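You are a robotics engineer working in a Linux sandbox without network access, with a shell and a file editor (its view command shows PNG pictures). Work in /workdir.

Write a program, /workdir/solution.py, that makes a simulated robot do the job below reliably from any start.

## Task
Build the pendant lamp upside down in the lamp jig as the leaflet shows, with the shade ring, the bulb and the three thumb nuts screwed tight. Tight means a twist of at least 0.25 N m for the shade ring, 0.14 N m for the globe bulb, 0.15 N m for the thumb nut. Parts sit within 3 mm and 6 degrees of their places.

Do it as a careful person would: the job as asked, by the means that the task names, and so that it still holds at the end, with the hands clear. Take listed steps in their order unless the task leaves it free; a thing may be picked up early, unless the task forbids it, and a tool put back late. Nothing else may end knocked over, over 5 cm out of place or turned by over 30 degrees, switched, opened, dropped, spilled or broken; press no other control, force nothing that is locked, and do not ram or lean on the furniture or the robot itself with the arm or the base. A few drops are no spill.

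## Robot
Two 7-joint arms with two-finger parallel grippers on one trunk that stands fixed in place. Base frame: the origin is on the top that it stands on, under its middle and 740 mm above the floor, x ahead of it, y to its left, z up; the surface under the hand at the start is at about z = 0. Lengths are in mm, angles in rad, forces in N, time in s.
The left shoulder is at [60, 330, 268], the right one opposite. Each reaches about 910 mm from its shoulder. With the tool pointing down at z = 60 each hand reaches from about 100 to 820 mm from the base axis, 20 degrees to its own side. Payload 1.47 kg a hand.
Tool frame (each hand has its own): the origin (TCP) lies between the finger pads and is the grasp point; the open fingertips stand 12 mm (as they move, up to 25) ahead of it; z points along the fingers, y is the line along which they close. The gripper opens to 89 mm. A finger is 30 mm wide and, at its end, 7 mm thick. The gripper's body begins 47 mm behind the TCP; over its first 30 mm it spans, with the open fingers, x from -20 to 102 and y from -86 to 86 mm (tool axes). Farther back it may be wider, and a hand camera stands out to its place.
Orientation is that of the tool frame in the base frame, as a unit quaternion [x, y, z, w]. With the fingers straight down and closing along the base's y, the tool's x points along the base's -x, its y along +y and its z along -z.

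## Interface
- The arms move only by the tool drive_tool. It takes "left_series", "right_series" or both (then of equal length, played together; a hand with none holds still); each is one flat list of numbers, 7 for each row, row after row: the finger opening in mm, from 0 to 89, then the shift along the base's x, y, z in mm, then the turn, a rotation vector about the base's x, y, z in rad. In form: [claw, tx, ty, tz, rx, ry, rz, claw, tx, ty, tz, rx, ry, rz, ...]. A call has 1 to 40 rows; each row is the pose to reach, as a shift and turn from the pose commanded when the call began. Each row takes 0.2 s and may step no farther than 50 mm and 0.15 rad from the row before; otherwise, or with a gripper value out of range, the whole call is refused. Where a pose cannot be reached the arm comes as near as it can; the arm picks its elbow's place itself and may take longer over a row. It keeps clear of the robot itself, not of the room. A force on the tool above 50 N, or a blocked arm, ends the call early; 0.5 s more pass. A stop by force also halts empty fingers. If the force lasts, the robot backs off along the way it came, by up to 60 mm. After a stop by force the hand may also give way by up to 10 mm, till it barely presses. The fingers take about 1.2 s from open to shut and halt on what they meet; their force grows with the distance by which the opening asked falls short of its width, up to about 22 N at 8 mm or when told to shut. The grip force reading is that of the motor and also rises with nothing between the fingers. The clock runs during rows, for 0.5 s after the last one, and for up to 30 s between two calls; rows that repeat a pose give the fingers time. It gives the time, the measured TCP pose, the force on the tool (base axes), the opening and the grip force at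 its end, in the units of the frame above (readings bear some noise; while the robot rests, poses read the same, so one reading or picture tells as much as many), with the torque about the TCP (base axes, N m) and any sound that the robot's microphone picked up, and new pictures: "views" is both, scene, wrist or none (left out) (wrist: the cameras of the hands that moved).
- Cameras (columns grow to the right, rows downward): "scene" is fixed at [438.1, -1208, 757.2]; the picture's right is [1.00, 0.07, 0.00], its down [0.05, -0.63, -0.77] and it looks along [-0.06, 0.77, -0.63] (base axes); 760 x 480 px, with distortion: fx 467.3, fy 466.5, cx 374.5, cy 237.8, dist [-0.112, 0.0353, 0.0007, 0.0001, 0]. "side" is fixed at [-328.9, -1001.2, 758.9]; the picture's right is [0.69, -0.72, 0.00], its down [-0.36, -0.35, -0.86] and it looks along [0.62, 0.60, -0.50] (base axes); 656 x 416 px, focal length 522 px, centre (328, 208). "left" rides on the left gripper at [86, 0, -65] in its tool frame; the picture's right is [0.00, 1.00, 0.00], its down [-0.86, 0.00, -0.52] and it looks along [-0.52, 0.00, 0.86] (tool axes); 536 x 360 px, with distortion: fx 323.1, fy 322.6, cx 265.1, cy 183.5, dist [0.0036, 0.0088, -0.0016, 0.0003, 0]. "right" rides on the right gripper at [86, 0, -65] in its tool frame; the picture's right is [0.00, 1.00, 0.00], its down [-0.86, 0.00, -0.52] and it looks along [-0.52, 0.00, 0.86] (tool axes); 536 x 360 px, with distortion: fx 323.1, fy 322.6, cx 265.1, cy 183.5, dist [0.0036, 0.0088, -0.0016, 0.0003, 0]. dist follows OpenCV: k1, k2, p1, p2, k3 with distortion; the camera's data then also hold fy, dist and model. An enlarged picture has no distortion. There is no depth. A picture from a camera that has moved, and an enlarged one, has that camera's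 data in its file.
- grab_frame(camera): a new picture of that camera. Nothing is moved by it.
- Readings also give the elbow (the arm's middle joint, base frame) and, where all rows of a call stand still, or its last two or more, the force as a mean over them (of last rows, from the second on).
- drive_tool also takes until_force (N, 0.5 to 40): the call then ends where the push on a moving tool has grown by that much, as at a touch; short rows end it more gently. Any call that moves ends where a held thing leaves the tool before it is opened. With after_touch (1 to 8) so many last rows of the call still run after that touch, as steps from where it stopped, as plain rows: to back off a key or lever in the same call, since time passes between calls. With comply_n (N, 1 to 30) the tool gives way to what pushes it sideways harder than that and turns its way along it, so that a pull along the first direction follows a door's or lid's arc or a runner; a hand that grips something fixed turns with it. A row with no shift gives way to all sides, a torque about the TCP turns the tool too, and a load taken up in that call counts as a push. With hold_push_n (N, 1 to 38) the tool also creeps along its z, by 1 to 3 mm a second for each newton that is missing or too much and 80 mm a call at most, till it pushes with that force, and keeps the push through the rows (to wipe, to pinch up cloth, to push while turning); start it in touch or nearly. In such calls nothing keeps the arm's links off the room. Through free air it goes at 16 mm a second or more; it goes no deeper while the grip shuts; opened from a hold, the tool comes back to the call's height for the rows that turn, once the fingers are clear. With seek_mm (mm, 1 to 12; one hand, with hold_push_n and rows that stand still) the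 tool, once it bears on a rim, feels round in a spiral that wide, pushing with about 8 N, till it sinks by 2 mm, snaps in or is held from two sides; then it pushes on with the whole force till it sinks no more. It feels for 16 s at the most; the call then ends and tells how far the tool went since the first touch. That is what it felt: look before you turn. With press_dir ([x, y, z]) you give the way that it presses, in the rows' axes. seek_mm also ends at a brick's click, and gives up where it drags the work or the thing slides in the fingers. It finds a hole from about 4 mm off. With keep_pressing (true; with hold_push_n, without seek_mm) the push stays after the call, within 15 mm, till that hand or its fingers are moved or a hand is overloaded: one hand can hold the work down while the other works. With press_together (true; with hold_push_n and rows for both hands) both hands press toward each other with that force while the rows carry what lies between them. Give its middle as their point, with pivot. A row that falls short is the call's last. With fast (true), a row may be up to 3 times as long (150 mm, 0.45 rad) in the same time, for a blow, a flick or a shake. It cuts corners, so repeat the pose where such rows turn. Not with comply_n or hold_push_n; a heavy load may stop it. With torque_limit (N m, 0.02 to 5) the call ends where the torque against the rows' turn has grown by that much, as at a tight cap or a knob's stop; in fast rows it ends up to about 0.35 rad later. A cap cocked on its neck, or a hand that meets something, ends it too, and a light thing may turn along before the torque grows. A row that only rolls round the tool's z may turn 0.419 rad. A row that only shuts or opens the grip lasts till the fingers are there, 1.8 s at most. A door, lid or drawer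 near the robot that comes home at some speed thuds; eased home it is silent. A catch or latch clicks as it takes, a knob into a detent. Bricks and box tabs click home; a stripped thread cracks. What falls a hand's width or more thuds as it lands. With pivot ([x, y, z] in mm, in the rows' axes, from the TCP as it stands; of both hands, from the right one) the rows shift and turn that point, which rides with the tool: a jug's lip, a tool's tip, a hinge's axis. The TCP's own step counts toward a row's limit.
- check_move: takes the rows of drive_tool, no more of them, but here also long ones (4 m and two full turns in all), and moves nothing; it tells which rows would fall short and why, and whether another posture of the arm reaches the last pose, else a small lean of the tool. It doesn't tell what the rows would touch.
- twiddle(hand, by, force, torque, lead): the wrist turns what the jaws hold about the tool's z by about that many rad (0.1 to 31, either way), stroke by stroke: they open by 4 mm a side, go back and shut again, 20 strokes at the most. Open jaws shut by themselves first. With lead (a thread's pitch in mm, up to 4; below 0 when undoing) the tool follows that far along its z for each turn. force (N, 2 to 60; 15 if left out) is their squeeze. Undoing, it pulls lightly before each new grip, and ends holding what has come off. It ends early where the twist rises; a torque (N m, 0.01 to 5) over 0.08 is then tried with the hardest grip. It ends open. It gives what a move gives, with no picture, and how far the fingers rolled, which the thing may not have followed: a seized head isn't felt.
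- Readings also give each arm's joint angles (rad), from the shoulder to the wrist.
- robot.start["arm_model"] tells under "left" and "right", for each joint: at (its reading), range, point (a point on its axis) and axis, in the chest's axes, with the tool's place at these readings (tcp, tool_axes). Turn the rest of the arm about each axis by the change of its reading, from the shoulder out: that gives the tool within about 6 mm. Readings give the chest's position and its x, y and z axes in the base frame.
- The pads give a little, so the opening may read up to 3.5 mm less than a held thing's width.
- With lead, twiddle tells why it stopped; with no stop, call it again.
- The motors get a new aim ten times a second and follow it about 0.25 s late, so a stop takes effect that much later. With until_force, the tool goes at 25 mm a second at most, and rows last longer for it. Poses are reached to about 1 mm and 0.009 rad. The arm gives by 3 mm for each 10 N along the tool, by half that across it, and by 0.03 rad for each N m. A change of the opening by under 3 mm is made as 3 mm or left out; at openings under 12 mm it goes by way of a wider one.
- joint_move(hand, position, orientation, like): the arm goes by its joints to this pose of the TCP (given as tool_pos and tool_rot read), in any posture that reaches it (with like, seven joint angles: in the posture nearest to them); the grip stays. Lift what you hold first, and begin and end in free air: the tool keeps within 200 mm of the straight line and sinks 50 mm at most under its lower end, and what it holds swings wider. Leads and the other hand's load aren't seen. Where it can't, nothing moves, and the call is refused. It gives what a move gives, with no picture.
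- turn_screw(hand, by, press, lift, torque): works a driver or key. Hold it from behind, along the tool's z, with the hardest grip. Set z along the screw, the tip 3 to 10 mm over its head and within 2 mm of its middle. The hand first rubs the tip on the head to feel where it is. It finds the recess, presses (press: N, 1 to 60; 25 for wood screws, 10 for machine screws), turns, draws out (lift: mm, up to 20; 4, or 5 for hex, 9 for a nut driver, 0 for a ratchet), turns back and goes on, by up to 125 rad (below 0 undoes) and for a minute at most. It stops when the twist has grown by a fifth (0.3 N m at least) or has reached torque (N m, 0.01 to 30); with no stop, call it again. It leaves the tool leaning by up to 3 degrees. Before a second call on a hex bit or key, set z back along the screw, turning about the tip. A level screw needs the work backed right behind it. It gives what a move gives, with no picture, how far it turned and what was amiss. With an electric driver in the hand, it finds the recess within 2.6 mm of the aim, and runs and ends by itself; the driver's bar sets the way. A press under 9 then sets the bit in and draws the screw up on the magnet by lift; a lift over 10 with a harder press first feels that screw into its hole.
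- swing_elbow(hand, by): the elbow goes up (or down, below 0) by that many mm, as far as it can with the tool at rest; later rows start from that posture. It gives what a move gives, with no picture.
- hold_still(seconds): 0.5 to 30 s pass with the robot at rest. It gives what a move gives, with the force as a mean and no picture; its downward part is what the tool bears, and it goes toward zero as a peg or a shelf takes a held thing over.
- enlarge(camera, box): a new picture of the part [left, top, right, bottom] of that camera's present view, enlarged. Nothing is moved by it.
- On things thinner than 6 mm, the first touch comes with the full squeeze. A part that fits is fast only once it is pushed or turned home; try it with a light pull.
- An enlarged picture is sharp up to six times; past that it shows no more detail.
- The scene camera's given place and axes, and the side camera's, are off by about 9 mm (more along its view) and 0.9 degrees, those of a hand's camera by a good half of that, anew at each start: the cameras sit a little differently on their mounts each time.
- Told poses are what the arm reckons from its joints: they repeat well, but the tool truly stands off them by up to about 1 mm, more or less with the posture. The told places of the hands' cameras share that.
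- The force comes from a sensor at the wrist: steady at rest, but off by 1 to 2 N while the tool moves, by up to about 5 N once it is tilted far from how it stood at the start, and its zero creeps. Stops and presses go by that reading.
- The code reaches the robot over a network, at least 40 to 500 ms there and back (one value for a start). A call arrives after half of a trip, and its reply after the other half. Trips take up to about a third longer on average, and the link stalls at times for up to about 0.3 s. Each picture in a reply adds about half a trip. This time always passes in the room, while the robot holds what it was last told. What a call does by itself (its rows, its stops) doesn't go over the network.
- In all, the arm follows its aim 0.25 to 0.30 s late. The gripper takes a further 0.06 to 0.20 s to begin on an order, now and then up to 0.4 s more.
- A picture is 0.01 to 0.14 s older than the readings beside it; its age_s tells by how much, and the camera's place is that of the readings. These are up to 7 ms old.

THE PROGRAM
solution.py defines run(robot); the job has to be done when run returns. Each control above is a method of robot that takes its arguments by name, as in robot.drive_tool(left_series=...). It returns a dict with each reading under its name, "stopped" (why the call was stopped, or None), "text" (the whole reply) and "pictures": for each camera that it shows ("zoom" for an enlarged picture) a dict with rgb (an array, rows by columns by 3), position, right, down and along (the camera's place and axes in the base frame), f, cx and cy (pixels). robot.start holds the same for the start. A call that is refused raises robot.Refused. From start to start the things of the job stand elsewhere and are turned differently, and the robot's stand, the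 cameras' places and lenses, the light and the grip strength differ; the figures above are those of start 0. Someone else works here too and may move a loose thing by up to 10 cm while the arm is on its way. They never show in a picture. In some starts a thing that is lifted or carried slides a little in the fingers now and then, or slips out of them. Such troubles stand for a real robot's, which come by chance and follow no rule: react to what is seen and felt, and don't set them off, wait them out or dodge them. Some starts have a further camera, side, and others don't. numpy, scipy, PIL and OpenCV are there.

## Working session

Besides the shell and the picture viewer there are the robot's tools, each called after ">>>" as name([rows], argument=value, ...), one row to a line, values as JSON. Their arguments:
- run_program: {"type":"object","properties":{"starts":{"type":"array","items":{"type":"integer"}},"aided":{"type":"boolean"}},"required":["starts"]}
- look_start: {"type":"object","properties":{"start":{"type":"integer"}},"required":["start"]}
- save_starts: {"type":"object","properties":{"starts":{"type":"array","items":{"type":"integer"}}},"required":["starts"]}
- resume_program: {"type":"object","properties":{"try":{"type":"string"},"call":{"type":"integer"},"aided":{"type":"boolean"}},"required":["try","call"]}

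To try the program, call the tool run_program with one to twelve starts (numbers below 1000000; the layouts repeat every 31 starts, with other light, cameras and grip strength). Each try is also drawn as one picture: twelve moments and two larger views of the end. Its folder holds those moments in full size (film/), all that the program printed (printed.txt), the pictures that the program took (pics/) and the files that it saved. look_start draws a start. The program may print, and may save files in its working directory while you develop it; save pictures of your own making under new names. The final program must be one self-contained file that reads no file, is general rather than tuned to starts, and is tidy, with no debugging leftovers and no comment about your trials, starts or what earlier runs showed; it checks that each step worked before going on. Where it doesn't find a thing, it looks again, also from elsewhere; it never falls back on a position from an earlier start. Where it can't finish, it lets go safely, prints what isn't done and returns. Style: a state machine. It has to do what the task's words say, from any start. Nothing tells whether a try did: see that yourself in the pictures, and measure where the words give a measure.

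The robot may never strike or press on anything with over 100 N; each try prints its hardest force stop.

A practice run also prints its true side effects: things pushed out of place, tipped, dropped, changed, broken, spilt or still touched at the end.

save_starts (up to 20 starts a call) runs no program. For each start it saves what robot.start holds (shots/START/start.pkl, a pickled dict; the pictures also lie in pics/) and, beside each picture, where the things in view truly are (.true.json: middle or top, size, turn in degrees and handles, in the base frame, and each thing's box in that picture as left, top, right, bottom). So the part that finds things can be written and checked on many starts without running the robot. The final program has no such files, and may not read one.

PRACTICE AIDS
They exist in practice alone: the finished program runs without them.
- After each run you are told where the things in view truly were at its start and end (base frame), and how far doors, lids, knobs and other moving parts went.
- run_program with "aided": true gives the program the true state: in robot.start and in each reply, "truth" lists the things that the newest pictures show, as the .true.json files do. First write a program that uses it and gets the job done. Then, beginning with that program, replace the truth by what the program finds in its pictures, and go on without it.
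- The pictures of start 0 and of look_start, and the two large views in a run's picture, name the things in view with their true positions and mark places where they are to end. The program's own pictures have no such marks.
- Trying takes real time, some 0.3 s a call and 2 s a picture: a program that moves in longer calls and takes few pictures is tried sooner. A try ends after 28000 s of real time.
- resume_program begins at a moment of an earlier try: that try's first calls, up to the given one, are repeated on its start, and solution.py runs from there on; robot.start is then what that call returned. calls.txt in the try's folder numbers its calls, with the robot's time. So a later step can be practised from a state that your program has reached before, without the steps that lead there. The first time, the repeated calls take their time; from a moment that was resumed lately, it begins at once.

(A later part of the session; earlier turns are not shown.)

View /workdir/pics/m.png

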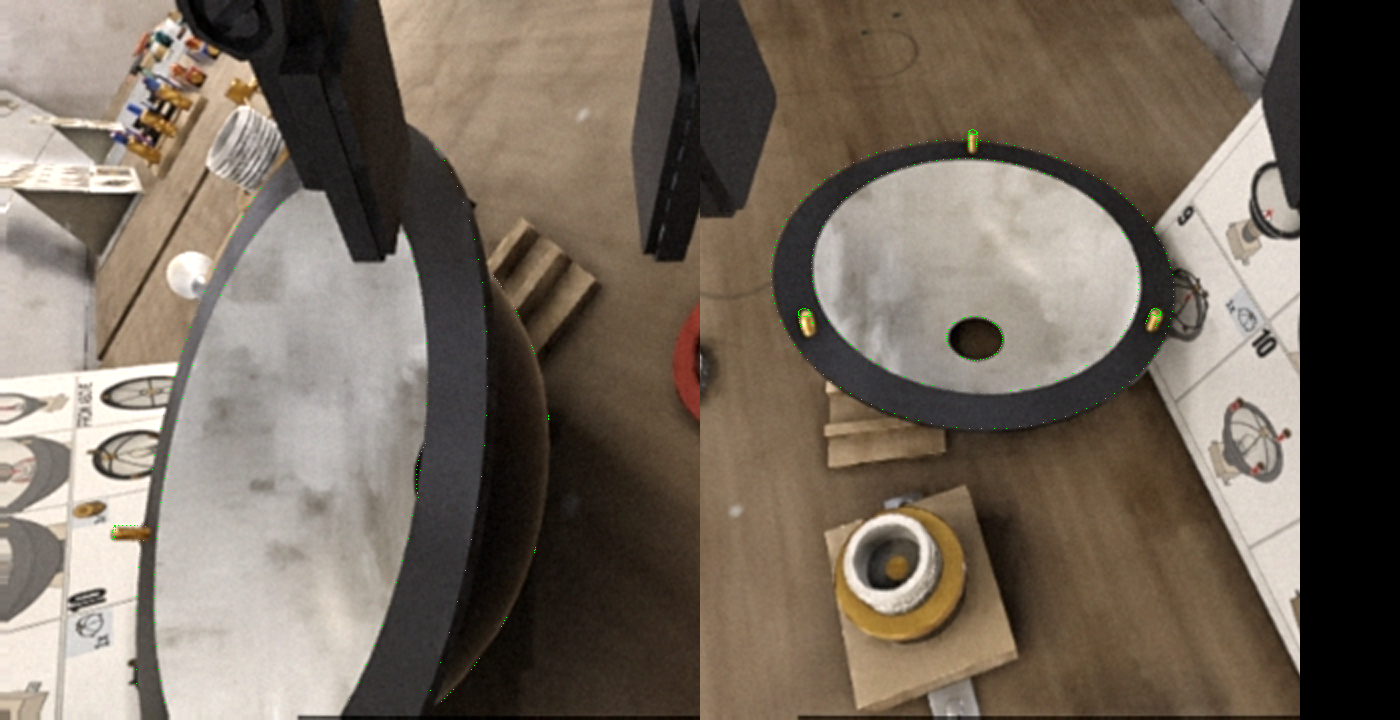

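```bash
cd /workdir; wc -l dev/src/*.py; cat dev/src/60_plans.py
```

```text
   274 dev/src/10_geometry.py
    65 dev/src/15_shapes.py
   155 dev/src/20_picture.py
    62 dev/src/25_mount.py
   206 dev/src/30_finding.py
   115 dev/src/40_chain.py
    73 dev/src/45_bench.py
   384 dev/src/50_arm.py
   299 dev/src/60_plans.py
   123 dev/src/70_scout.py
   399 dev/src/90_job.py
  2155 total


# ---------------------------------------------------------------------------
# The parts: how each is held and where it goes
# ---------------------------------------------------------------------------

class Thread(NamedTuple):
    lead: float
    torque: float
    squeeze: float


class Part(NamedTuple):
    """Heights are those of the underside, in the frame of the thing that the part goes onto."""
    onto: str
    width: float            # across the grip
    pads: tuple             # heights on its own axis at which the pads may lie
    past: float             # how far the fingertips reach past there
    slants: tuple           # degrees between the tool and its axis, for putting it on
    entry: float            # where it first meets the lamp
    stop: float             # how far down it goes without turning
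    seat: float             # where it ends
    thread: Thread = None
    ways: int = 0           # in how many directions it fits, if not in all
    mouth: float = 19.0     # how far from its axis it meets the lamp
    play: tuple = ((1, 0.5, 2), (0.01, 0.03, 0))        # how it may sit off in the grip: shifts and turns
    slides: tuple = ()      # how far down it may slide and yet be held
    seat_views: int = 2     # from how many of the two hovers its seat shows past it


PARTS = {
    'socket': Part('jig', 38, (72, 84, 58), 12, (42, 34, 52), JIG_TOP, 15, 15, ways=2, mouth=16,
                   play=((1.5, 0.5, 2), (0.01, 0.04, 0.06)), slides=(16, 32)),
    'sleeve': Part('socket', 54, (22,), 10, (0,), SOCKET_TOP, 36, 36, slides=(14,)),
    'collar': Part('socket', 58, (7,), 5, (0,), SOCKET_TOP, 68, 68),
    'shade': Part('socket', 17, (), 0, (), SOCKET_TOP, 80, 80, play=((2, 2, 2), (0.04, 0.04, 0.03)), seat_views=0),
    'washer': Part('socket', 56, (2,), 2, (0,), SOCKET_TOP, 83, 83),
    'ring': Part('socket', 56, (8,), 5, (0,), SOCKET_TOP, 95, 87, Thread(3.0, 0.38, 20), seat_views=1),
    'bulb': Part('socket', 46, (GLOBE,), 11, (21, 27), SOCKET_TOP, 94, 80, Thread(3.0, 0.21, 15), mouth=0,
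                 play=((1.5, 0.5, 1.5), (0.04, 0.06, 0))),
    'guard': Part('shade', 24, (62,), 6, (0,), STUD_TOP, SHADE_RIM, SHADE_RIM, ways=3, mouth=STUD_CIRCLE,
                  play=((1.5, 1.5, 1), (0.03, 0.03, 0.03))),
    'nut': Part('guard', 22, (9,), 5, (0,), STUD_TOP - SHADE_RIM, 10.5, 3, Thread(1.25, 0.22, 15), mouth=3),
}
ORDER = [*PARTS, 'nut', 'nut']
LIFT, MOST_MOVES = 55.0, 5
LEANS = ((0, 0, 0), (1.5, 0, -7), (2, 15, 8), (2.5, 15, -4), (3.5, 30, 8))      # cost, slant, mm aside
ROLLS = ((0, 0), (0.3, 0), (-0.3, 0), (0.55, 6), (-0.55, 6))                    # rad about a lying part, mm less deep
RIGHTINGS = ((0, 52, -1, 0), (0.5, 38, 1, 0),                                   # cost, lean, the camera's side, roll
             *((3 + abs(roll), 0, side, roll) for side in (1, -1) for roll in (0, 0.35, -0.35)))


class Grasp(NamedTuple):
    cost: float
    tool: Pose
    opening: float


def axial_grasp(part, azimuth, slant=0.0, camera_side=1, height=None, aside=0.0):
    """The tool in a part's frame: closing across its axis, the hand leaning out toward the azimuth.
    The axis passes that far aside of the pads' middle; on a low part, their corners stay off the table."""
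    out = heading(azimuth)
    z, lower = -out * np.sin(slant) - Z * np.cos(slant), out * np.cos(slant) - Z * np.sin(slant)
    past = (part.past - (15.5 - aside) * np.sin(slant)) / np.cos(slant) if part.pads[0] < 30 else part.past
    place = (height or part.pads[0]) * Z + (past - tip_reach(part.width)) * z - aside * lower
    return Pose(place, np.column_stack([camera_side * lower, np.cross(z, camera_side * lower), z]))


def rim_grasp(azimuth, camera_side):
    """The shade's rim between the fingers, with one fingertip bearing under the bowl."""
    out, slant = heading(azimuth), np.radians(42.5)
    z, x = -out * np.sin(slant) - Z * np.cos(slant), camera_side * np.cross(Z, out)
    return Pose((STUD_CIRCLE - 1) * out + (SHADE_RIM - 1.5) * Z + 13 * z, np.column_stack([x, np.cross(z, x), z]))


def righting_grasp(nut, azimuth, lean, camera_side):
    """A tipped nut's knurl between the ends of the fingers, a corner of which is just off the table.
    The hand leans out toward the azimuth; leaning it the other way turns the nut up by a quarter."""
    z, lower = -heading(azimuth) * np.sin(lean) - Z * np.cos(lean), heading(azimuth) * np.cos(lean) - Z * np.sin(lean)
    tips = nut.pose(10 * Z) + (1 if lean else 3) * z
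    if lean:
        tips -= lower * max(0, 15.5 - (tips[2] - 1) / np.sin(lean))
    axes = np.column_stack([camera_side * lower, np.cross(z, camera_side * lower), z])
    return Pose(tips - tip_reach(PARTS['nut'].width) * z, axes)


def has_tipped(thing):
    return thing.kind == 'nut' and thing.pose.tilt > 0.4


def grasps(thing, mounting):
    """The ways to take a thing as it lies: those from which it can be put on, or all that will carry it."""
    part, pose = PARTS[thing.kind], thing.pose
    if thing.kind == 'shade':
        return [Grasp(2 * abs(off), pose * rim_grasp(a + np.pi / 3 + off, side), 44)
                for a in around(3) for off in (0, 0.25, -0.25, 0.5, -0.5) for side in (1, -1)]
    slants, tools = list(np.radians(part.slants)), []
    if has_tipped(thing):
        ways = product(YAWS, RIGHTINGS[:2]) if pose.tilt > 2.4 else product([np.arctan2(*pose.axis[1::-1])], RIGHTINGS)
        for azimuth, (cost, degrees, side, roll) in () if mounting else ways:
            tool = pose.inverse() * righting_grasp(thing, azimuth, np.radians(degrees), side)
            tools.append((cost, tool.turned(turn(Z * roll), 0 * Z)))
    elif pose.tilt > 0.4:
        upward = np.arctan2(pose.R[2, 1], pose.R[2, 0])
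        slants = slants if mounting else [pose.tilt, pose.tilt - 0.35, pose.tilt + 0.35, *slants]
        ways = product(enumerate(slants), enumerate(part.pads), ROLLS, (1, -1))
        for (k, slant), (j, height), (roll, less), side in ways:
            if not mounting or side > 0 and not less:
                tool = axial_grasp(part, upward + roll, slant, side, height)
                tools.append((0.6 * (k + j) + 4 * abs(roll), tool.shifted(-less * tool.axis)))
    elif slants[0]:
        tools = [(0.6 * k, axial_grasp(part, azimuth, slant))
                 for (k, slant), azimuth in product(enumerate(slants), YAWS)]
    else:
        square = thing.kind in ('washer', 'guard') or mounting and part.thread
        for (cost, degrees, aside), azimuth, side in product(LEANS[:1] if square else LEANS, YAWS, (1, -1)):
            if cost or side > 0:
                tools.append((cost, axial_grasp(part, azimuth, np.radians(degrees), side, aside=aside)))
    return [Grasp(cost + more, pose * tool, part.width + extra)
            for cost, tool in tools for extra, more in ((18, 0), (8, 2))]


class Errand(NamedTuple):
    """One arm takes one thing to the lamp or, if a spot is given, there."""
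    arm: Arm
    thing: Thing
    opening: float
    approach: Approach
    spot: Pose = None


class Planner:
    """Chooses what to fetch next, with which arm and how."""

    def __init__(self, bench, arms):
        self.bench, self.arms = bench, arms
        self.mounted, self.spent_spots = [], defaultdict(list)

    def start_afresh(self):
        """Allows again the spots and grasps that have been ruled out."""
        self.spent_spots.clear()
        for arm in self.arms:
            arm.barred.clear()

    @property
    def loose(self):
        """The parts that are still to go on, in the leaflet's order."""
        return [thing for kind in PARTS for thing in self.bench.all(kind) if thing not in self.mounted]

    def stud(self, nut):
        """The stud of a nut that is on, or else the next free one."""
        nuts = [thing for thing in self.mounted if thing.kind == 'nut'] + [nut]
        return STUDS[nuts.index(nut)]

    def place(self, thing, height, yaw=0.0):
        """The thing's pose on the lamp with its underside at this height."""
        aside = self.stud(thing) if thing.kind == 'nut' else 0
        return self.bench.one(PARTS[thing.kind].onto).pose * upright(aside + height * Z, yaw)

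    def standing(self, thing):
        """The thing's pose, reckoned from the foot of the axis that it belongs on."""
        return self.place(thing, 0).inverse() * thing.pose

    def square_up(self):
        """Takes the parts on the lamp to sit just where the jig puts them, each turned as it is."""
        for thing in self.mounted:
            thing.pose = self.place(thing, PARTS[thing.kind].seat, self.standing(thing).yaw)

    def lamp_with(self, count):
        """The poses that the next so many parts will have on the lamp."""
        poses = {}
        for thing in self.loose[:count]:
            with imagining(poses):
                poses[thing] = self.place(thing, PARTS[thing.kind].seat)
        return poses

    def passable(self, thing):
        """What the hand need not keep off as it puts the thing on: at a stud it passes between the guard's wires."""
        return [thing, *self.bench.all('guard')] if thing.kind == 'nut' else [thing]

    def puttings(self, arm, thing, grasp, poses, up, ignore):
        """Approaches that bring the thing, held by this grasp, to one of the poses."""
        width = PARTS[thing.kind].width
        goals = [(0, (pose * grasp.inverse()).shifted(3 * Z)) for pose in poses]
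        return arm.approaches(goals, up=up - 3, openings=(width, width + 12), ignore=ignore)

    def mountings(self, arm, thing, grasp):
        part = PARTS[thing.kind]
        poses = [self.place(thing, part.stop, yaw) for yaw in around(part.ways or len(YAWS))]
        return self.puttings(arm, thing, grasp, poses, part.entry - part.stop + LIFT, self.passable(thing))

    def takings(self, arm, thing, choices):
        """Yields (approach, opening) for those of the grasps that the arm can make, best first."""
        width = PARTS[thing.kind].width
        for opening in sorted({grasp.opening for grasp in choices}, reverse=True):
            goals = [(grasp.cost, grasp.tool) for grasp in choices if grasp.opening == opening]
            for approach in arm.approaches(goals, back=HOVER, openings=(width, opening), ignore=[thing]):
                yield approach, opening

    def effort(self, thing):
        """How awkward it is to pick the thing up at all."""
        takings = [next(self.takings(arm, thing, grasps(thing, False)), None) for arm in self.arms]
        return min([taking[0].cost for taking in takings if taking], default=np.inf)

    def to_mount(self, thing):
        """The best errand that takes the thing straight to the lamp, or None."""
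        errands, most = [], 30 if thing.kind == 'socket' else 8
        for arm in self.arms:
            for approach, opening in islice(self.takings(arm, thing, grasps(thing, True)), most):
                mounting = next(self.mountings(arm, thing, approach.goal.inverse() * thing.pose), None)
                if mounting:
                    cost = approach.cost + mounting.cost + 0.5 * arm.parked
                    errands.append((cost, Errand(arm, thing, opening, approach)))
                    if mounting.cost < 1.5:
                        break
        return min(errands, key=lambda pair: pair[0])[1] if errands else None

    def free_spots(self, thing):
        """Bare places clear of the finished lamp and not yet tried for the thing, near and roomy ones first."""
        lamp = self.bench.one('jig').pose.p
        across = [other.middle[1] for other in self.bench.things]
        across += [lamp[1] - 380, min(lamp[1] + 330, self.bench.left_bound - 190)]
        spots = np.array([(x, y, 8) for x in np.arange(180, 560, 20) for y in np.arange(min(across), max(across), 20)])
        room = np.min([self.bench.distance(spots + z * Z, [thing]) for z in (0, 70)], 0) - thing.shape.extent
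        from_lamp = np.linalg.norm((spots - lamp)[:, :2], axis=1)
        from_robot = np.min([column_distance(spots, shoulder) for shoulder in self.bench.shoulders], 0)
        way = np.linalg.norm(spots - thing.middle, axis=1)
        good = (room > 25) & (from_lamp > 215) & (from_robot > 140) & self.bench.open_top(spots)
        chosen = []
        for k in np.argsort(way + 6 * np.maximum(0, 55 - room) + 3 * np.maximum(0, 230 - from_robot)):
            if good[k] and all(flat_distance(spots[k], other) > 55 for other in chosen + self.spent_spots[thing]):
                chosen.append(spots[k] * (X + Y))
        return chosen

    def restings(self, thing, grasp, spot):
        """Poses in which the thing may be let go on the spot, the fingertips not below the table.
        Long things and those held from the side lie, pointing away from the robot first."""
        hand, rest, yaws = -grasp.inverse().axis, Pose(), [thing.pose.yaw]
        if thing.kind in LYING or hand[2] < 0.5:
            hand_on_top = upright((0, 0, 0), np.pi - np.arctan2(hand[1], hand[0]))
            rest = resting(thing.kind, LYING.get(thing.kind, 90)) * hand_on_top
            yaws = np.pi + np.array([0, 0.8, -0.8, 1.6, -1.6])
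        lowest = (rest * grasp.inverse())(hand_balls(PARTS[thing.kind].width)[:, :3])[:, 2].min()
        return [upright(spot - min(lowest, 0) * Z, yaw) * rest for yaw in yaws]

    def onward_cost(self, thing):
        """How awkward it is to take the thing on toward the lamp."""
        if has_tipped(thing):
            return self.effort(thing)
        errand = self.to_mount(thing)
        return errand.approach.cost if errand else np.inf

    def set_asides(self, thing):
        """Yields (cost, errand) that take the thing to where it can be mounted from when its turn comes."""
        takings = [(arm, *taking) for arm in self.arms
                   for taking in islice(self.takings(arm, thing, grasps(thing, False)), 1)]
        takings.sort(key=lambda taking: taking[1].cost + 0.5 * taking[0].parked)
        lamp = self.lamp_with(min(self.loose.index(thing), len(self.loose) - len(self.bench.all('nut'))))
        for spot, (arm, approach, opening) in product(self.free_spots(thing), takings):
            grasp = approach.goal.inverse() * thing.pose
            for pose in self.restings(thing, grasp, spot):
                laying = next(self.layings(arm, thing, grasp, pose), None)
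                with imagining({**lamp, thing: pose}):
                    cost = max(laying.cost, self.onward_cost(thing)) if laying else np.inf
                if cost < np.inf:
                    yield max(cost, approach.cost - takings[0][1].cost), Errand(arm, thing, opening, approach, pose)

    def to_set_aside(self, thing):
        """The first easy errand that sets the thing aside, else the least awkward of some, or None."""
        best, least = None, 6.0
        for cost, errand in islice(self.set_asides(thing), 30 * (len(self.spent_spots[thing]) < MOST_MOVES)):
            if cost < least:
                best, least = errand, cost
            if least < 1.6:
                break
        return best

    def layings(self, arm, thing, grasp, pose):
        poses = [pose] if pose.tilt > 0.4 else [pose * upright((0, 0, 0), yaw) for yaw in YAWS]
        return self.puttings(arm, thing, grasp, poses, LIFT, [thing])

    def to_free(self, thing):
        """An errand that sets the thing aside or, failing that, a neighbour that hems it in."""
        neighbours = [other for other in self.loose if flat_distance(other.middle, thing.middle) < 130]
        neighbours.sort(key=lambda other: flat_distance(other.middle, thing.middle))
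        return next(filter(None, (self.to_set_aside(other) for other in neighbours)), None)

    def next_errand(self):
        """First clears away what the next part would cover, then fetches that part."""
        thing, *later = self.loose
        for other in later if thing.kind in ('socket', 'sleeve', 'collar', 'shade', 'guard') else ():
            if flat_distance(other.middle, self.bench.one('jig').middle) < 300:
                with imagining(self.lamp_with(1)):
                    afterwards = self.effort(other)
                covered = afterwards > 4 and afterwards >= self.effort(other) + 1
                errand = covered and (self.to_free if afterwards == np.inf else self.to_set_aside)(other)
                if errand:
                    return errand
        return self.to_mount(thing) or self.to_free(thing)
```

```bash
cd /workdir; cat dev/src/90_job.py; cat dev/rj.py; cat dev/e15.py
```

```text
# ---------------------------------------------------------------------------
# The job
# ---------------------------------------------------------------------------

class State(Enum):
    SURVEY = auto()         # look over the whole bench
    SEARCH = auto()         # look from further places for what is missing
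    PLAN = auto()           # choose the next errand
    APPROACH = auto()       # hover by the thing and see where it is now
    GRIP = auto()
    SET_ASIDE = auto()
    ALIGN = auto()          # hover over the lamp and measure load and seat
    INSERT = auto()
    CHECK = auto()          # see how the part sits on the lamp
    SCREW = auto()
    RECOVER = auto()
    FINISH = auto()
    DONE = auto()


SURVEY_HEIGHT = 330.0
MOST_TROUBLES, MOST_ERRANDS, MOST_DEAD_ENDS, MOST_TWIDDLES = 16, 70, 2, 14


class Job:
    def __init__(self, robot):
        link, self.bench = Link(robot), Bench()
        self.left, self.right = self.arms = [Arm(link, side, self.bench) for side in ('left', 'right')]
        self.left.other, self.right.other = self.right, self.left
        self.bench.left_bound = max(self.bench.left_bound, self.left.pose.p[1] + 140)
        self.planner = Planner(self.bench, self.arms)
        self.scout = Scout(self.bench, self.planner)
        self.errand = self.goal = self.first_grasp = self.placed = self.failed = None
        self.stations, self.origins, self.troubles, self.bias = [], {}, Counter(), 0 * Z
        self.errands = self.dead_ends = self.twiddles = self.tight = self.sunk = 0
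        self.cramped = False

    def run(self):
        state = State.SURVEY
        while state is not State.DONE:
            try:
                state = getattr(self, state.name.lower())()
            except Trouble as trouble:
                print(f'{state.name}: {trouble}')
                self.troubles[self.errand and self.errand.thing] += 1
                if state is not State.RECOVER:
                    self.failed = state
                state = State.RECOVER if sum(self.troubles.values()) < MOST_TROUBLES else State.FINISH

    # -- finding things

    def survey(self):
        pictures = []
        for arm, y in ((self.right, -560), (self.left, 330), (self.right, -250)):
            pictures += arm.look_around((360, y, SURVEY_HEIGHT))
        self.right.park()
        pictures += self.left.look_around((360, 60, SURVEY_HEIGHT))
        for arm in self.arms:
            arm.eye.calibrate([picture for picture in pictures if picture.eye is arm.eye])
        self.scout.discover(pictures)
        return self.begin_search() if self.scout.missing else State.PLAN

    def begin_search(self, first=None):
        """Lays out the places to look from, the nearest to the first one first."""
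        jig = self.bench.one('jig')
        middle = jig.pose.p[1] if jig else 0
        self.stations = [np.array([x, middle + y, 0]) for x in (280, 470) for y in (0, 220, -220, 440, -440)]
        if first is not None:
            first = np.array([np.clip(first[0], 260, 500), first[1], 0])
            self.stations = [first, *sorted(self.stations, key=lambda place: flat_distance(place, first))]
        return State.SEARCH

    def lose(self, thing):
        print(f'Looking for the {thing.kind}.')
        self.bench.things.remove(thing)
        self.placed = None
        return self.begin_search(thing.middle)

    def arm_over(self, place):
        """The arm that best gets above the place, if any does."""
        goals = [tool_down(place, yaw) for yaw in YAWS[::4]]
        costs = {arm: min([cost for goal in goals for cost, _ in arm.postures(goal)], default=np.inf) + arm.parked
                 for arm in self.arms}
        arm = min(costs, key=costs.get)
        return arm if costs[arm] < np.inf else None

    def search(self):
        if not self.stations:
            return State.PLAN
        place = self.stations.pop(0) + SURVEY_HEIGHT * Z
        arm = self.arm_over(place)
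        if arm:
            arm.other.park()
            pictures = arm.look_around(place)
            self.scout.review(pictures, place)
            self.scout.discover(pictures, np.maximum(place - 380, (60, -2000, 0)), place + 380)
        return State.SEARCH if not arm or {'jig', *PARTS} & set(self.scout.missing) else State.PLAN

    # -- fetching

    def plan(self):
        done = len(self.planner.mounted)
        self.errands += 1
        if done == len(ORDER) or self.errands > MOST_ERRANDS:
            return State.FINISH
        due = next((thing for thing in self.planner.loose if thing.kind == ORDER[done]), None)
        bases_known = all(self.bench.one(part.onto) for part in PARTS.values())
        self.errand = self.planner.next_errand() if due and bases_known else None
        if self.errand:
            return State.APPROACH
        print(f'No way is known to bring the {ORDER[done]} to the jig.')
        self.dead_ends += 1
        if self.dead_ends > MOST_DEAD_ENDS:
            return State.FINISH
        self.planner.start_afresh()
        return self.lose(due) if due else self.begin_search()

    def approach(self):
        arm, thing, opening, approach, spot = self.errand
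        arm.other.park()
        arm.set_opening(opening)
        if not arm.travel(approach):
            arm.barred.append(approach.goal)
            return State.PLAN
        expected, pictures = thing.pose, [arm.look()]
        if thing is not self.placed and not self.scout.sight(thing, pictures, 150):
            return self.lose(thing)
        seen = thing.pose
        if thing.kind == 'socket':
            seen = Pose(seen.p, swing(expected.axis, seen.axis) @ expected.R)
        goal = self.goal = seen * expected.inverse() * approach.goal
        if np.linalg.norm(goal.p - approach.goal.p) > 12 or angle_between(goal.axis, approach.goal.axis) > 0.15:
            return State.PLAN
        if arm.hand_room(goal, approach.hover, (PARTS[thing.kind].width, opening), [thing]) < -0.5:
            return State.PLAN
        if not spot and not next(self.planner.mountings(arm, thing, goal.inverse() * thing.pose), None):
            return State.PLAN
        return State.GRIP

    def grip(self):
        arm, thing, _, approach, spot = self.errand
        width, goal = PARTS[thing.kind].width, self.goal
        arm.expect(arm.drive(goal.shifted(-(HOVER - 10) * goal.axis)))
        if arm.feel(goal, goal.axis, 4.0) > 3.5:
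            arm.barred.append(approach.goal)
            raise Trouble(f'the fingers do not get to the {thing.kind}')
        arm.set_opening(width - 9 if width > 20 else 0)
        if abs(arm.gap + 1 - width) > 3.5:
            raise Trouble(f'the fingers have missed the {thing.kind}')
        if thing.kind != 'shade':
            off_middle = arm.pose.inverse()(thing.pose(PARTS[thing.kind].pads[0] * Z))[1]
            thing.pose = thing.pose.shifted(-off_middle * arm.pose.R[:, 1])
        if thing is self.placed:
            self.placed = None
        else:
            self.origins[thing] = thing.pose
        arm.take(thing)
        self.first_grasp, self.bias = arm.grasp, 0 * Z
        arm.expect(arm.shift(40 * Z, step=12, rest=2))
        self.expect_load()
        return State.SET_ASIDE if spot else State.ALIGN

    def expect_load(self):
        if not self.errand.arm.holds():
            raise Trouble(f'the {self.errand.thing.kind} has left the grip')

    def set_aside(self):
        """Lays the load down just as it was taken up; if it has tipped in the grip, the table rights it."""
        arm, thing, _, _, spot = self.errand
        planner, grasp = self.planner, self.first_grasp
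        poses = [spot] if spot else []
        poses += [pose for place in planner.free_spots(thing) for pose in planner.restings(thing, grasp, place)]
        ways = (way for pose in poses for way in islice(planner.layings(arm, thing, grasp, pose), 2))
        goal = arm.go(chain(islice(ways, 6), planner.layings(arm, thing, grasp, self.origins[thing]))).goal
        self.expect_load()
        arm.expect(arm.drive(goal.shifted((LIFT - 6 if thing.kind in LYING else 30) * Z)))
        if arm.feel(goal.shifted(-7 * Z), -Z, 1.5) > (LIFT if thing.kind in LYING else 11 + 3 * self.troubles[thing]):
            self.errand = self.errand._replace(spot=None)
            arm.barred.append(goal)
            raise Trouble(f'the {thing.kind} does not get down to the table')
        thing.pose = goal.shifted(-3 * Z) * grasp
        planner.spent_spots[thing].append(thing.middle)
        arm.let_go(PARTS[thing.kind].width + 12)
        return State.PLAN if self.scout.sight(thing, [arm.look()], 100) else self.lose(thing)

    # -- mounting

    def height(self, thing):
        """How high the thing's underside stands on the lamp, toward the side where it is highest."""
        pose = self.planner.standing(thing)
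        return pose.p[2] + 0.75 * PARTS[thing.kind].mouth * pose.tilt

    def aim(self, height, aside=(0, 0, 0), twist=0.0):
        """The tool's pose that holds the load square over its seat, with the underside at this height."""
        arm, thing = self.errand[:2]
        ways, yaw = PARTS[thing.kind].ways, self.planner.standing(thing).yaw
        if ways:
            yaw += twist - wrap(yaw, 2 * np.pi / ways)
        return self.planner.place(thing, height, yaw).shifted(self.bias + aside) * arm.grasp.inverse()

    def measure_load(self):
        """Takes a picture, which it gives, and sees in it how the load sits in the grip."""
        self.expect_load()
        picture = self.errand.arm.look()
        self.scout.sight_load(self.errand.arm, picture)
        return picture

    def expect_room(self):
        """Raises unless the hand can go all the way down with the load as it now sits in the grip."""
        arm, thing = self.errand[:2]
        goal = self.aim(PARTS[thing.kind].stop + 3)
        room = arm.hand_room(goal, goal, [PARTS[thing.kind].width], self.planner.passable(thing))
        tipped = angle_between(self.first_grasp.axis, arm.grasp.axis) > 0.45
        if tipped or room < -2 or arm.follow(arm.joints, goal) is None:
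            raise Trouble(f'the {thing.kind} has slid in the grip')

    def align(self):
        arm, thing = self.errand[:2]
        pictures = []
        if thing.kind == 'socket':
            self.scout.sight_tab(arm, self.measure_load())
        arm.go(self.planner.mountings(arm, thing, arm.grasp))
        for _ in range(2):
            if pictures:
                self.expect_room()
                arm.expect(arm.drive(self.aim(PARTS[thing.kind].entry + 22), step=20))
            pictures.append(self.measure_load())
            if len(pictures) <= PARTS[thing.kind].seat_views:
                self.scout.sight_seat(thing, pictures)
        return State.INSERT

    def nudges(self):
        """Shifts and twists to try, wider after each trouble; the camera is least sure along its line of sight."""
        arm, thing = self.errand[:2]
        part, size = PARTS[thing.kind], (2.2 if thing.kind == 'shade' else 1.2) * (1 + 0.7 * (self.troubles[thing] % 3))
        twists = [sign * size / part.mouth for sign in (0, 1, -1)] if part.ways else [0]
        shifts = [size * heading(arm.pose.yaw + k * np.pi / 3) for k in (0, 3, 1, 4, 2, 5)]
        return [(0 * Z, twist) for twist in twists] + [(shift, 0) for shift in shifts]

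    def lower(self, height, enough, nudge):
        """Lowers the load toward this height; tells whether it has got far enough.
        A small part that catches on an edge tips in the grip, toward the side to which it is off."""
        arm, thing = self.errand[:2]
        step = 0.7 if thing.kind == 'shade' or self.height(thing) - height < 15 else 1.5
        arm.feel(self.aim(height, *nudge), -Z, step)
        self.measure_load()
        lean = self.planner.standing(thing).tilt
        if lean > 0.04 and not thing.shape.large:
            self.bias = self.bias - 1.1 * unit(thing.pose.axis * (X + Y))
        return self.height(thing) < enough and lean < 0.12

    def insert(self):
        arm, thing = self.errand[:2]
        part, nudges = PARTS[thing.kind], self.nudges()
        enough = (part.entry + part.stop) / 2 if part.thread else part.stop + 3.5
        for _ in range(len(nudges) + 1):
            nudge, bias = nudges[0], self.bias
            self.expect_room()
            arm.expect(arm.drive(self.aim(part.entry + 4, *nudge), step=20))
            if self.lower(part.entry - 4, part.entry - 1.8, nudge) and self.lower(part.stop - 3, enough, nudge):
                self.note_placed(thing)
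                arm.let_go(44 if thing.kind == 'shade' else part.width + 10)
                return State.CHECK
            if self.bias is bias:
                nudges.append(nudges.pop(0))
            self.lift_off()
        self.bias = 0 * Z
        raise Trouble(f'the {thing.kind} does not go on')

    def note_placed(self, thing):
        self.placed = thing
        self.twiddles = self.tight = self.sunk = 0

    def lift_off(self):
        """Draws the load straight up till it is clear of the lamp."""
        arm, thing = self.errand[:2]
        arm.expect(arm.shift(max(PARTS[thing.kind].entry + 4 - self.planner.standing(thing).p[2], 1) * Z, step=6))

    def square_on(self, thing, yaw):
        """The tool's pose for turning a part that stands on its thread."""
        part = PARTS[thing.kind]
        return self.planner.place(thing, np.clip(self.height(thing), part.seat, part.entry), yaw) * axial_grasp(part, 0)

    def look_down_on(self, top, afresh):
        """A picture from above this point; if asked for afresh, from another side than the last."""
        arm, place = self.errand.arm, top + Z * (HOVER + 10)
        if afresh or angle_between(arm.pose.axis, -Z) > 0.1 or flat_distance(arm.pose.p, top) > 12:
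            last, arm = arm.pose.R[:, 0], self.arm_over(place) or arm
            self.errand = self.errand._replace(arm=arm)
            arm.other.park()
            goals = [tool_down(place, yaw) for yaw in YAWS]
            arm.go(arm.approaches([(3 * afresh * abs(goal.R[:, 0] @ last + 0.5), goal) for goal in goals]))
        return arm.look()

    def is_seated(self, thing):
        """Whether it is seen at its height, or has been felt to run down its whole thread."""
        part = PARTS[thing.kind]
        run_down = part.thread and self.sunk > 0.8 * (part.stop - part.seat)
        return self.height(thing) < part.seat + 3 + part.mouth / 40 + 4 * bool(run_down)

    def check(self):
        thing, pictures = self.errand.thing, []
        top, loose = thing.pose(thing.shape.hull[:, 2].max() * Z), PARTS[thing.kind].thread and self.tight < 2
        for _ in range(3):
            pictures.append(self.look_down_on(top, bool(pictures) or self.cramped))
            self.cramped = False
            shows = self.scout.sight_placed(thing, pictures)
            if shows and (loose or self.is_seated(thing)):
                break
        if not shows:
            return self.lose(thing)
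        if PARTS[thing.kind].thread and (loose or not self.is_seated(thing)):
            return State.SCREW if self.twiddles < MOST_TWIDDLES else State.FINISH
        if not self.is_seated(thing):
            print(f'The {thing.kind} stands too high.')
            self.troubles[thing] += 1
            return State.PLAN
        self.planner.mounted.append(thing)
        self.planner.square_up()
        self.placed = None
        return State.PLAN

    def tighten(self, arm, thread):
        """Turns what is between the fingers, and counts the stops at full torque that come at one and the same place.
        What has been felt to be tight already has jammed short of its seat, and is first undone a little.
        An arm that stops for any other reason is cramped, and takes another posture before it goes on."""
        if self.tight >= 2:
            arm.act('twiddle', hand=arm.side, by=-4, force=thread.squeeze, lead=-thread.lead)
            self.tight = 0
        stopped = arm.act('twiddle', hand=arm.side, by=31, force=thread.squeeze, torque=thread.torque, lead=thread.lead)
        if stopped and 'torque asked for' in stopped:
            self.tight = self.tight + 1 if abs(arm.link.reading['fingers rolled']) < 0.5 else 1
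        else:
            self.tight, self.cramped = 0, bool(stopped)

    def screw(self):
        arm, thing = self.errand[:2]
        part, self.twiddles = PARTS[thing.kind], self.twiddles + 1
        goal = self.square_on(thing, (arm.pose.inverse() * self.square_on(thing, 0)).yaw)
        lean = (thing.pose(part.pads[0] * Z) - goal.p) * (X + Y)
        arm.set_opening(part.width + 12 + 2 * np.linalg.norm(lean))
        if np.linalg.norm(lean) > 3:
            goals = [self.square_on(thing, yaw) for yaw in YAWS]
            goal = arm.go(arm.approaches([(abs(lean @ goal.R[:, 0]), goal) for goal in goals], back=HOVER)).goal
        arm.expect(arm.drive(goal.shifted(-50 * goal.axis)))
        if arm.feel(goal, goal.axis, 4.0) > 2.5:
            raise Trouble(f'the fingers do not get round the {thing.kind}')
        arm.expect(arm.drive(goal))
        top = arm.pose.p[2]
        self.tighten(arm, part.thread)
        self.sunk += top - arm.pose.p[2]
        thing.pose = self.planner.place(thing, max(self.height(thing) - top + arm.pose.p[2], part.seat))
        arm.let_go(part.width + 12)
        return State.CHECK

    # -- trouble and the end

    def recover(self):
        """Backs off, and takes up the work where that is safe."""
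        if self.failed in (State.SURVEY, State.SEARCH, State.PLAN):
            return self.failed
        arm, thing, opening, approach, spot = self.errand
        if arm.holds():
            if self.failed is State.INSERT:
                self.lift_off()
            if self.failed is State.ALIGN:
                arm.barred.append(approach.goal)
            arm.shift(20 * Z, step=10)
            return State.ALIGN if self.failed is State.INSERT and self.troubles[thing] % 3 else State.SET_ASIDE
        dropped = arm.load is not None
        if dropped and not spot and np.linalg.norm(self.planner.standing(thing).p[:2]) < 12:
            self.note_placed(thing)
            thing.pose = self.planner.place(thing, PARTS[thing.kind].stop, self.planner.standing(thing).yaw)
        arm.let_go(max(opening, arm.gap))
        if self.placed:
            return State.CHECK
        return self.lose(thing) if dropped else self.begin_search(thing.middle)

    def finish(self):
        for arm in self.arms:
            with suppress(Trouble):
                if arm.holds():
                    self.set_aside()
            with suppress(Trouble):
                if arm.holds():
                    arm.feel(arm.pose.shifted(-arm.pose.p[2] * Z), -Z, 3.0)
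                    arm.let_go(arm.gap + 14)
        for arm in sorted(self.arms, key=lambda arm: arm.parked):
            with suppress(Trouble):
                arm.park()
        undone = ORDER[len(self.planner.mounted):]
        print(f'Not done: {", ".join(undone)}.' if undone else 'The lamp is built.')
        return State.DONE


def run(robot):
    Job(robot).run()
# rebuild a Job from a logged moment: j=rejob('030_start8',-1)
exec(open('/workdir/dev/t7.py').read())
def rejob(run,k=-1,call=None):
    R=Rec(run); S=int(run.split('start')[1])%31; B=R.r['bench']
    n,things,joints=B[k] if call is None else [b for b in B if b[0]<=call][-1]
    r=Fake(S); j=Job(r); j.R=R; j.n=n
    for kind,pose,m in things:
        t=Thing(kind,Pose(*pose)); j.bench.add(t)
        if m: j.planner.mounted.append(t)
    j.planner.mounted.sort(key=lambda t:ORDER.index(t.kind))
    for a in j.arms: setq(j,a,joints[a.side])
    return j
def setq(j,a,q):
    p,f,_,_=a.chain.forward(q); d={f'{a.side}_joint angles':list(q),f'{a.side}_tool_pos':list(p[0]),f'{a.side}_tool_rot':list(Rotation.from_matrix(f[0]).as_quat())}
    a.link.reading.update(d); a.link.robot.r.update(d)
MOST_TROUBLES = 10; MOST_ERRANDS = 45
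_grip0 = Job.grip
def _grip_drop(self):
    r = _grip0(self)
    if self.errand.thing.kind == 'nut' and not getattr(self, 'dropped', 0):
        self.dropped = 1; a = self.errand.arm; a.shift(50 * Z); o = a.opening; a.set_opening(34); a.set_opening(o); print('FORCED DROP')
    return r
Job.grip = _grip_drop
```

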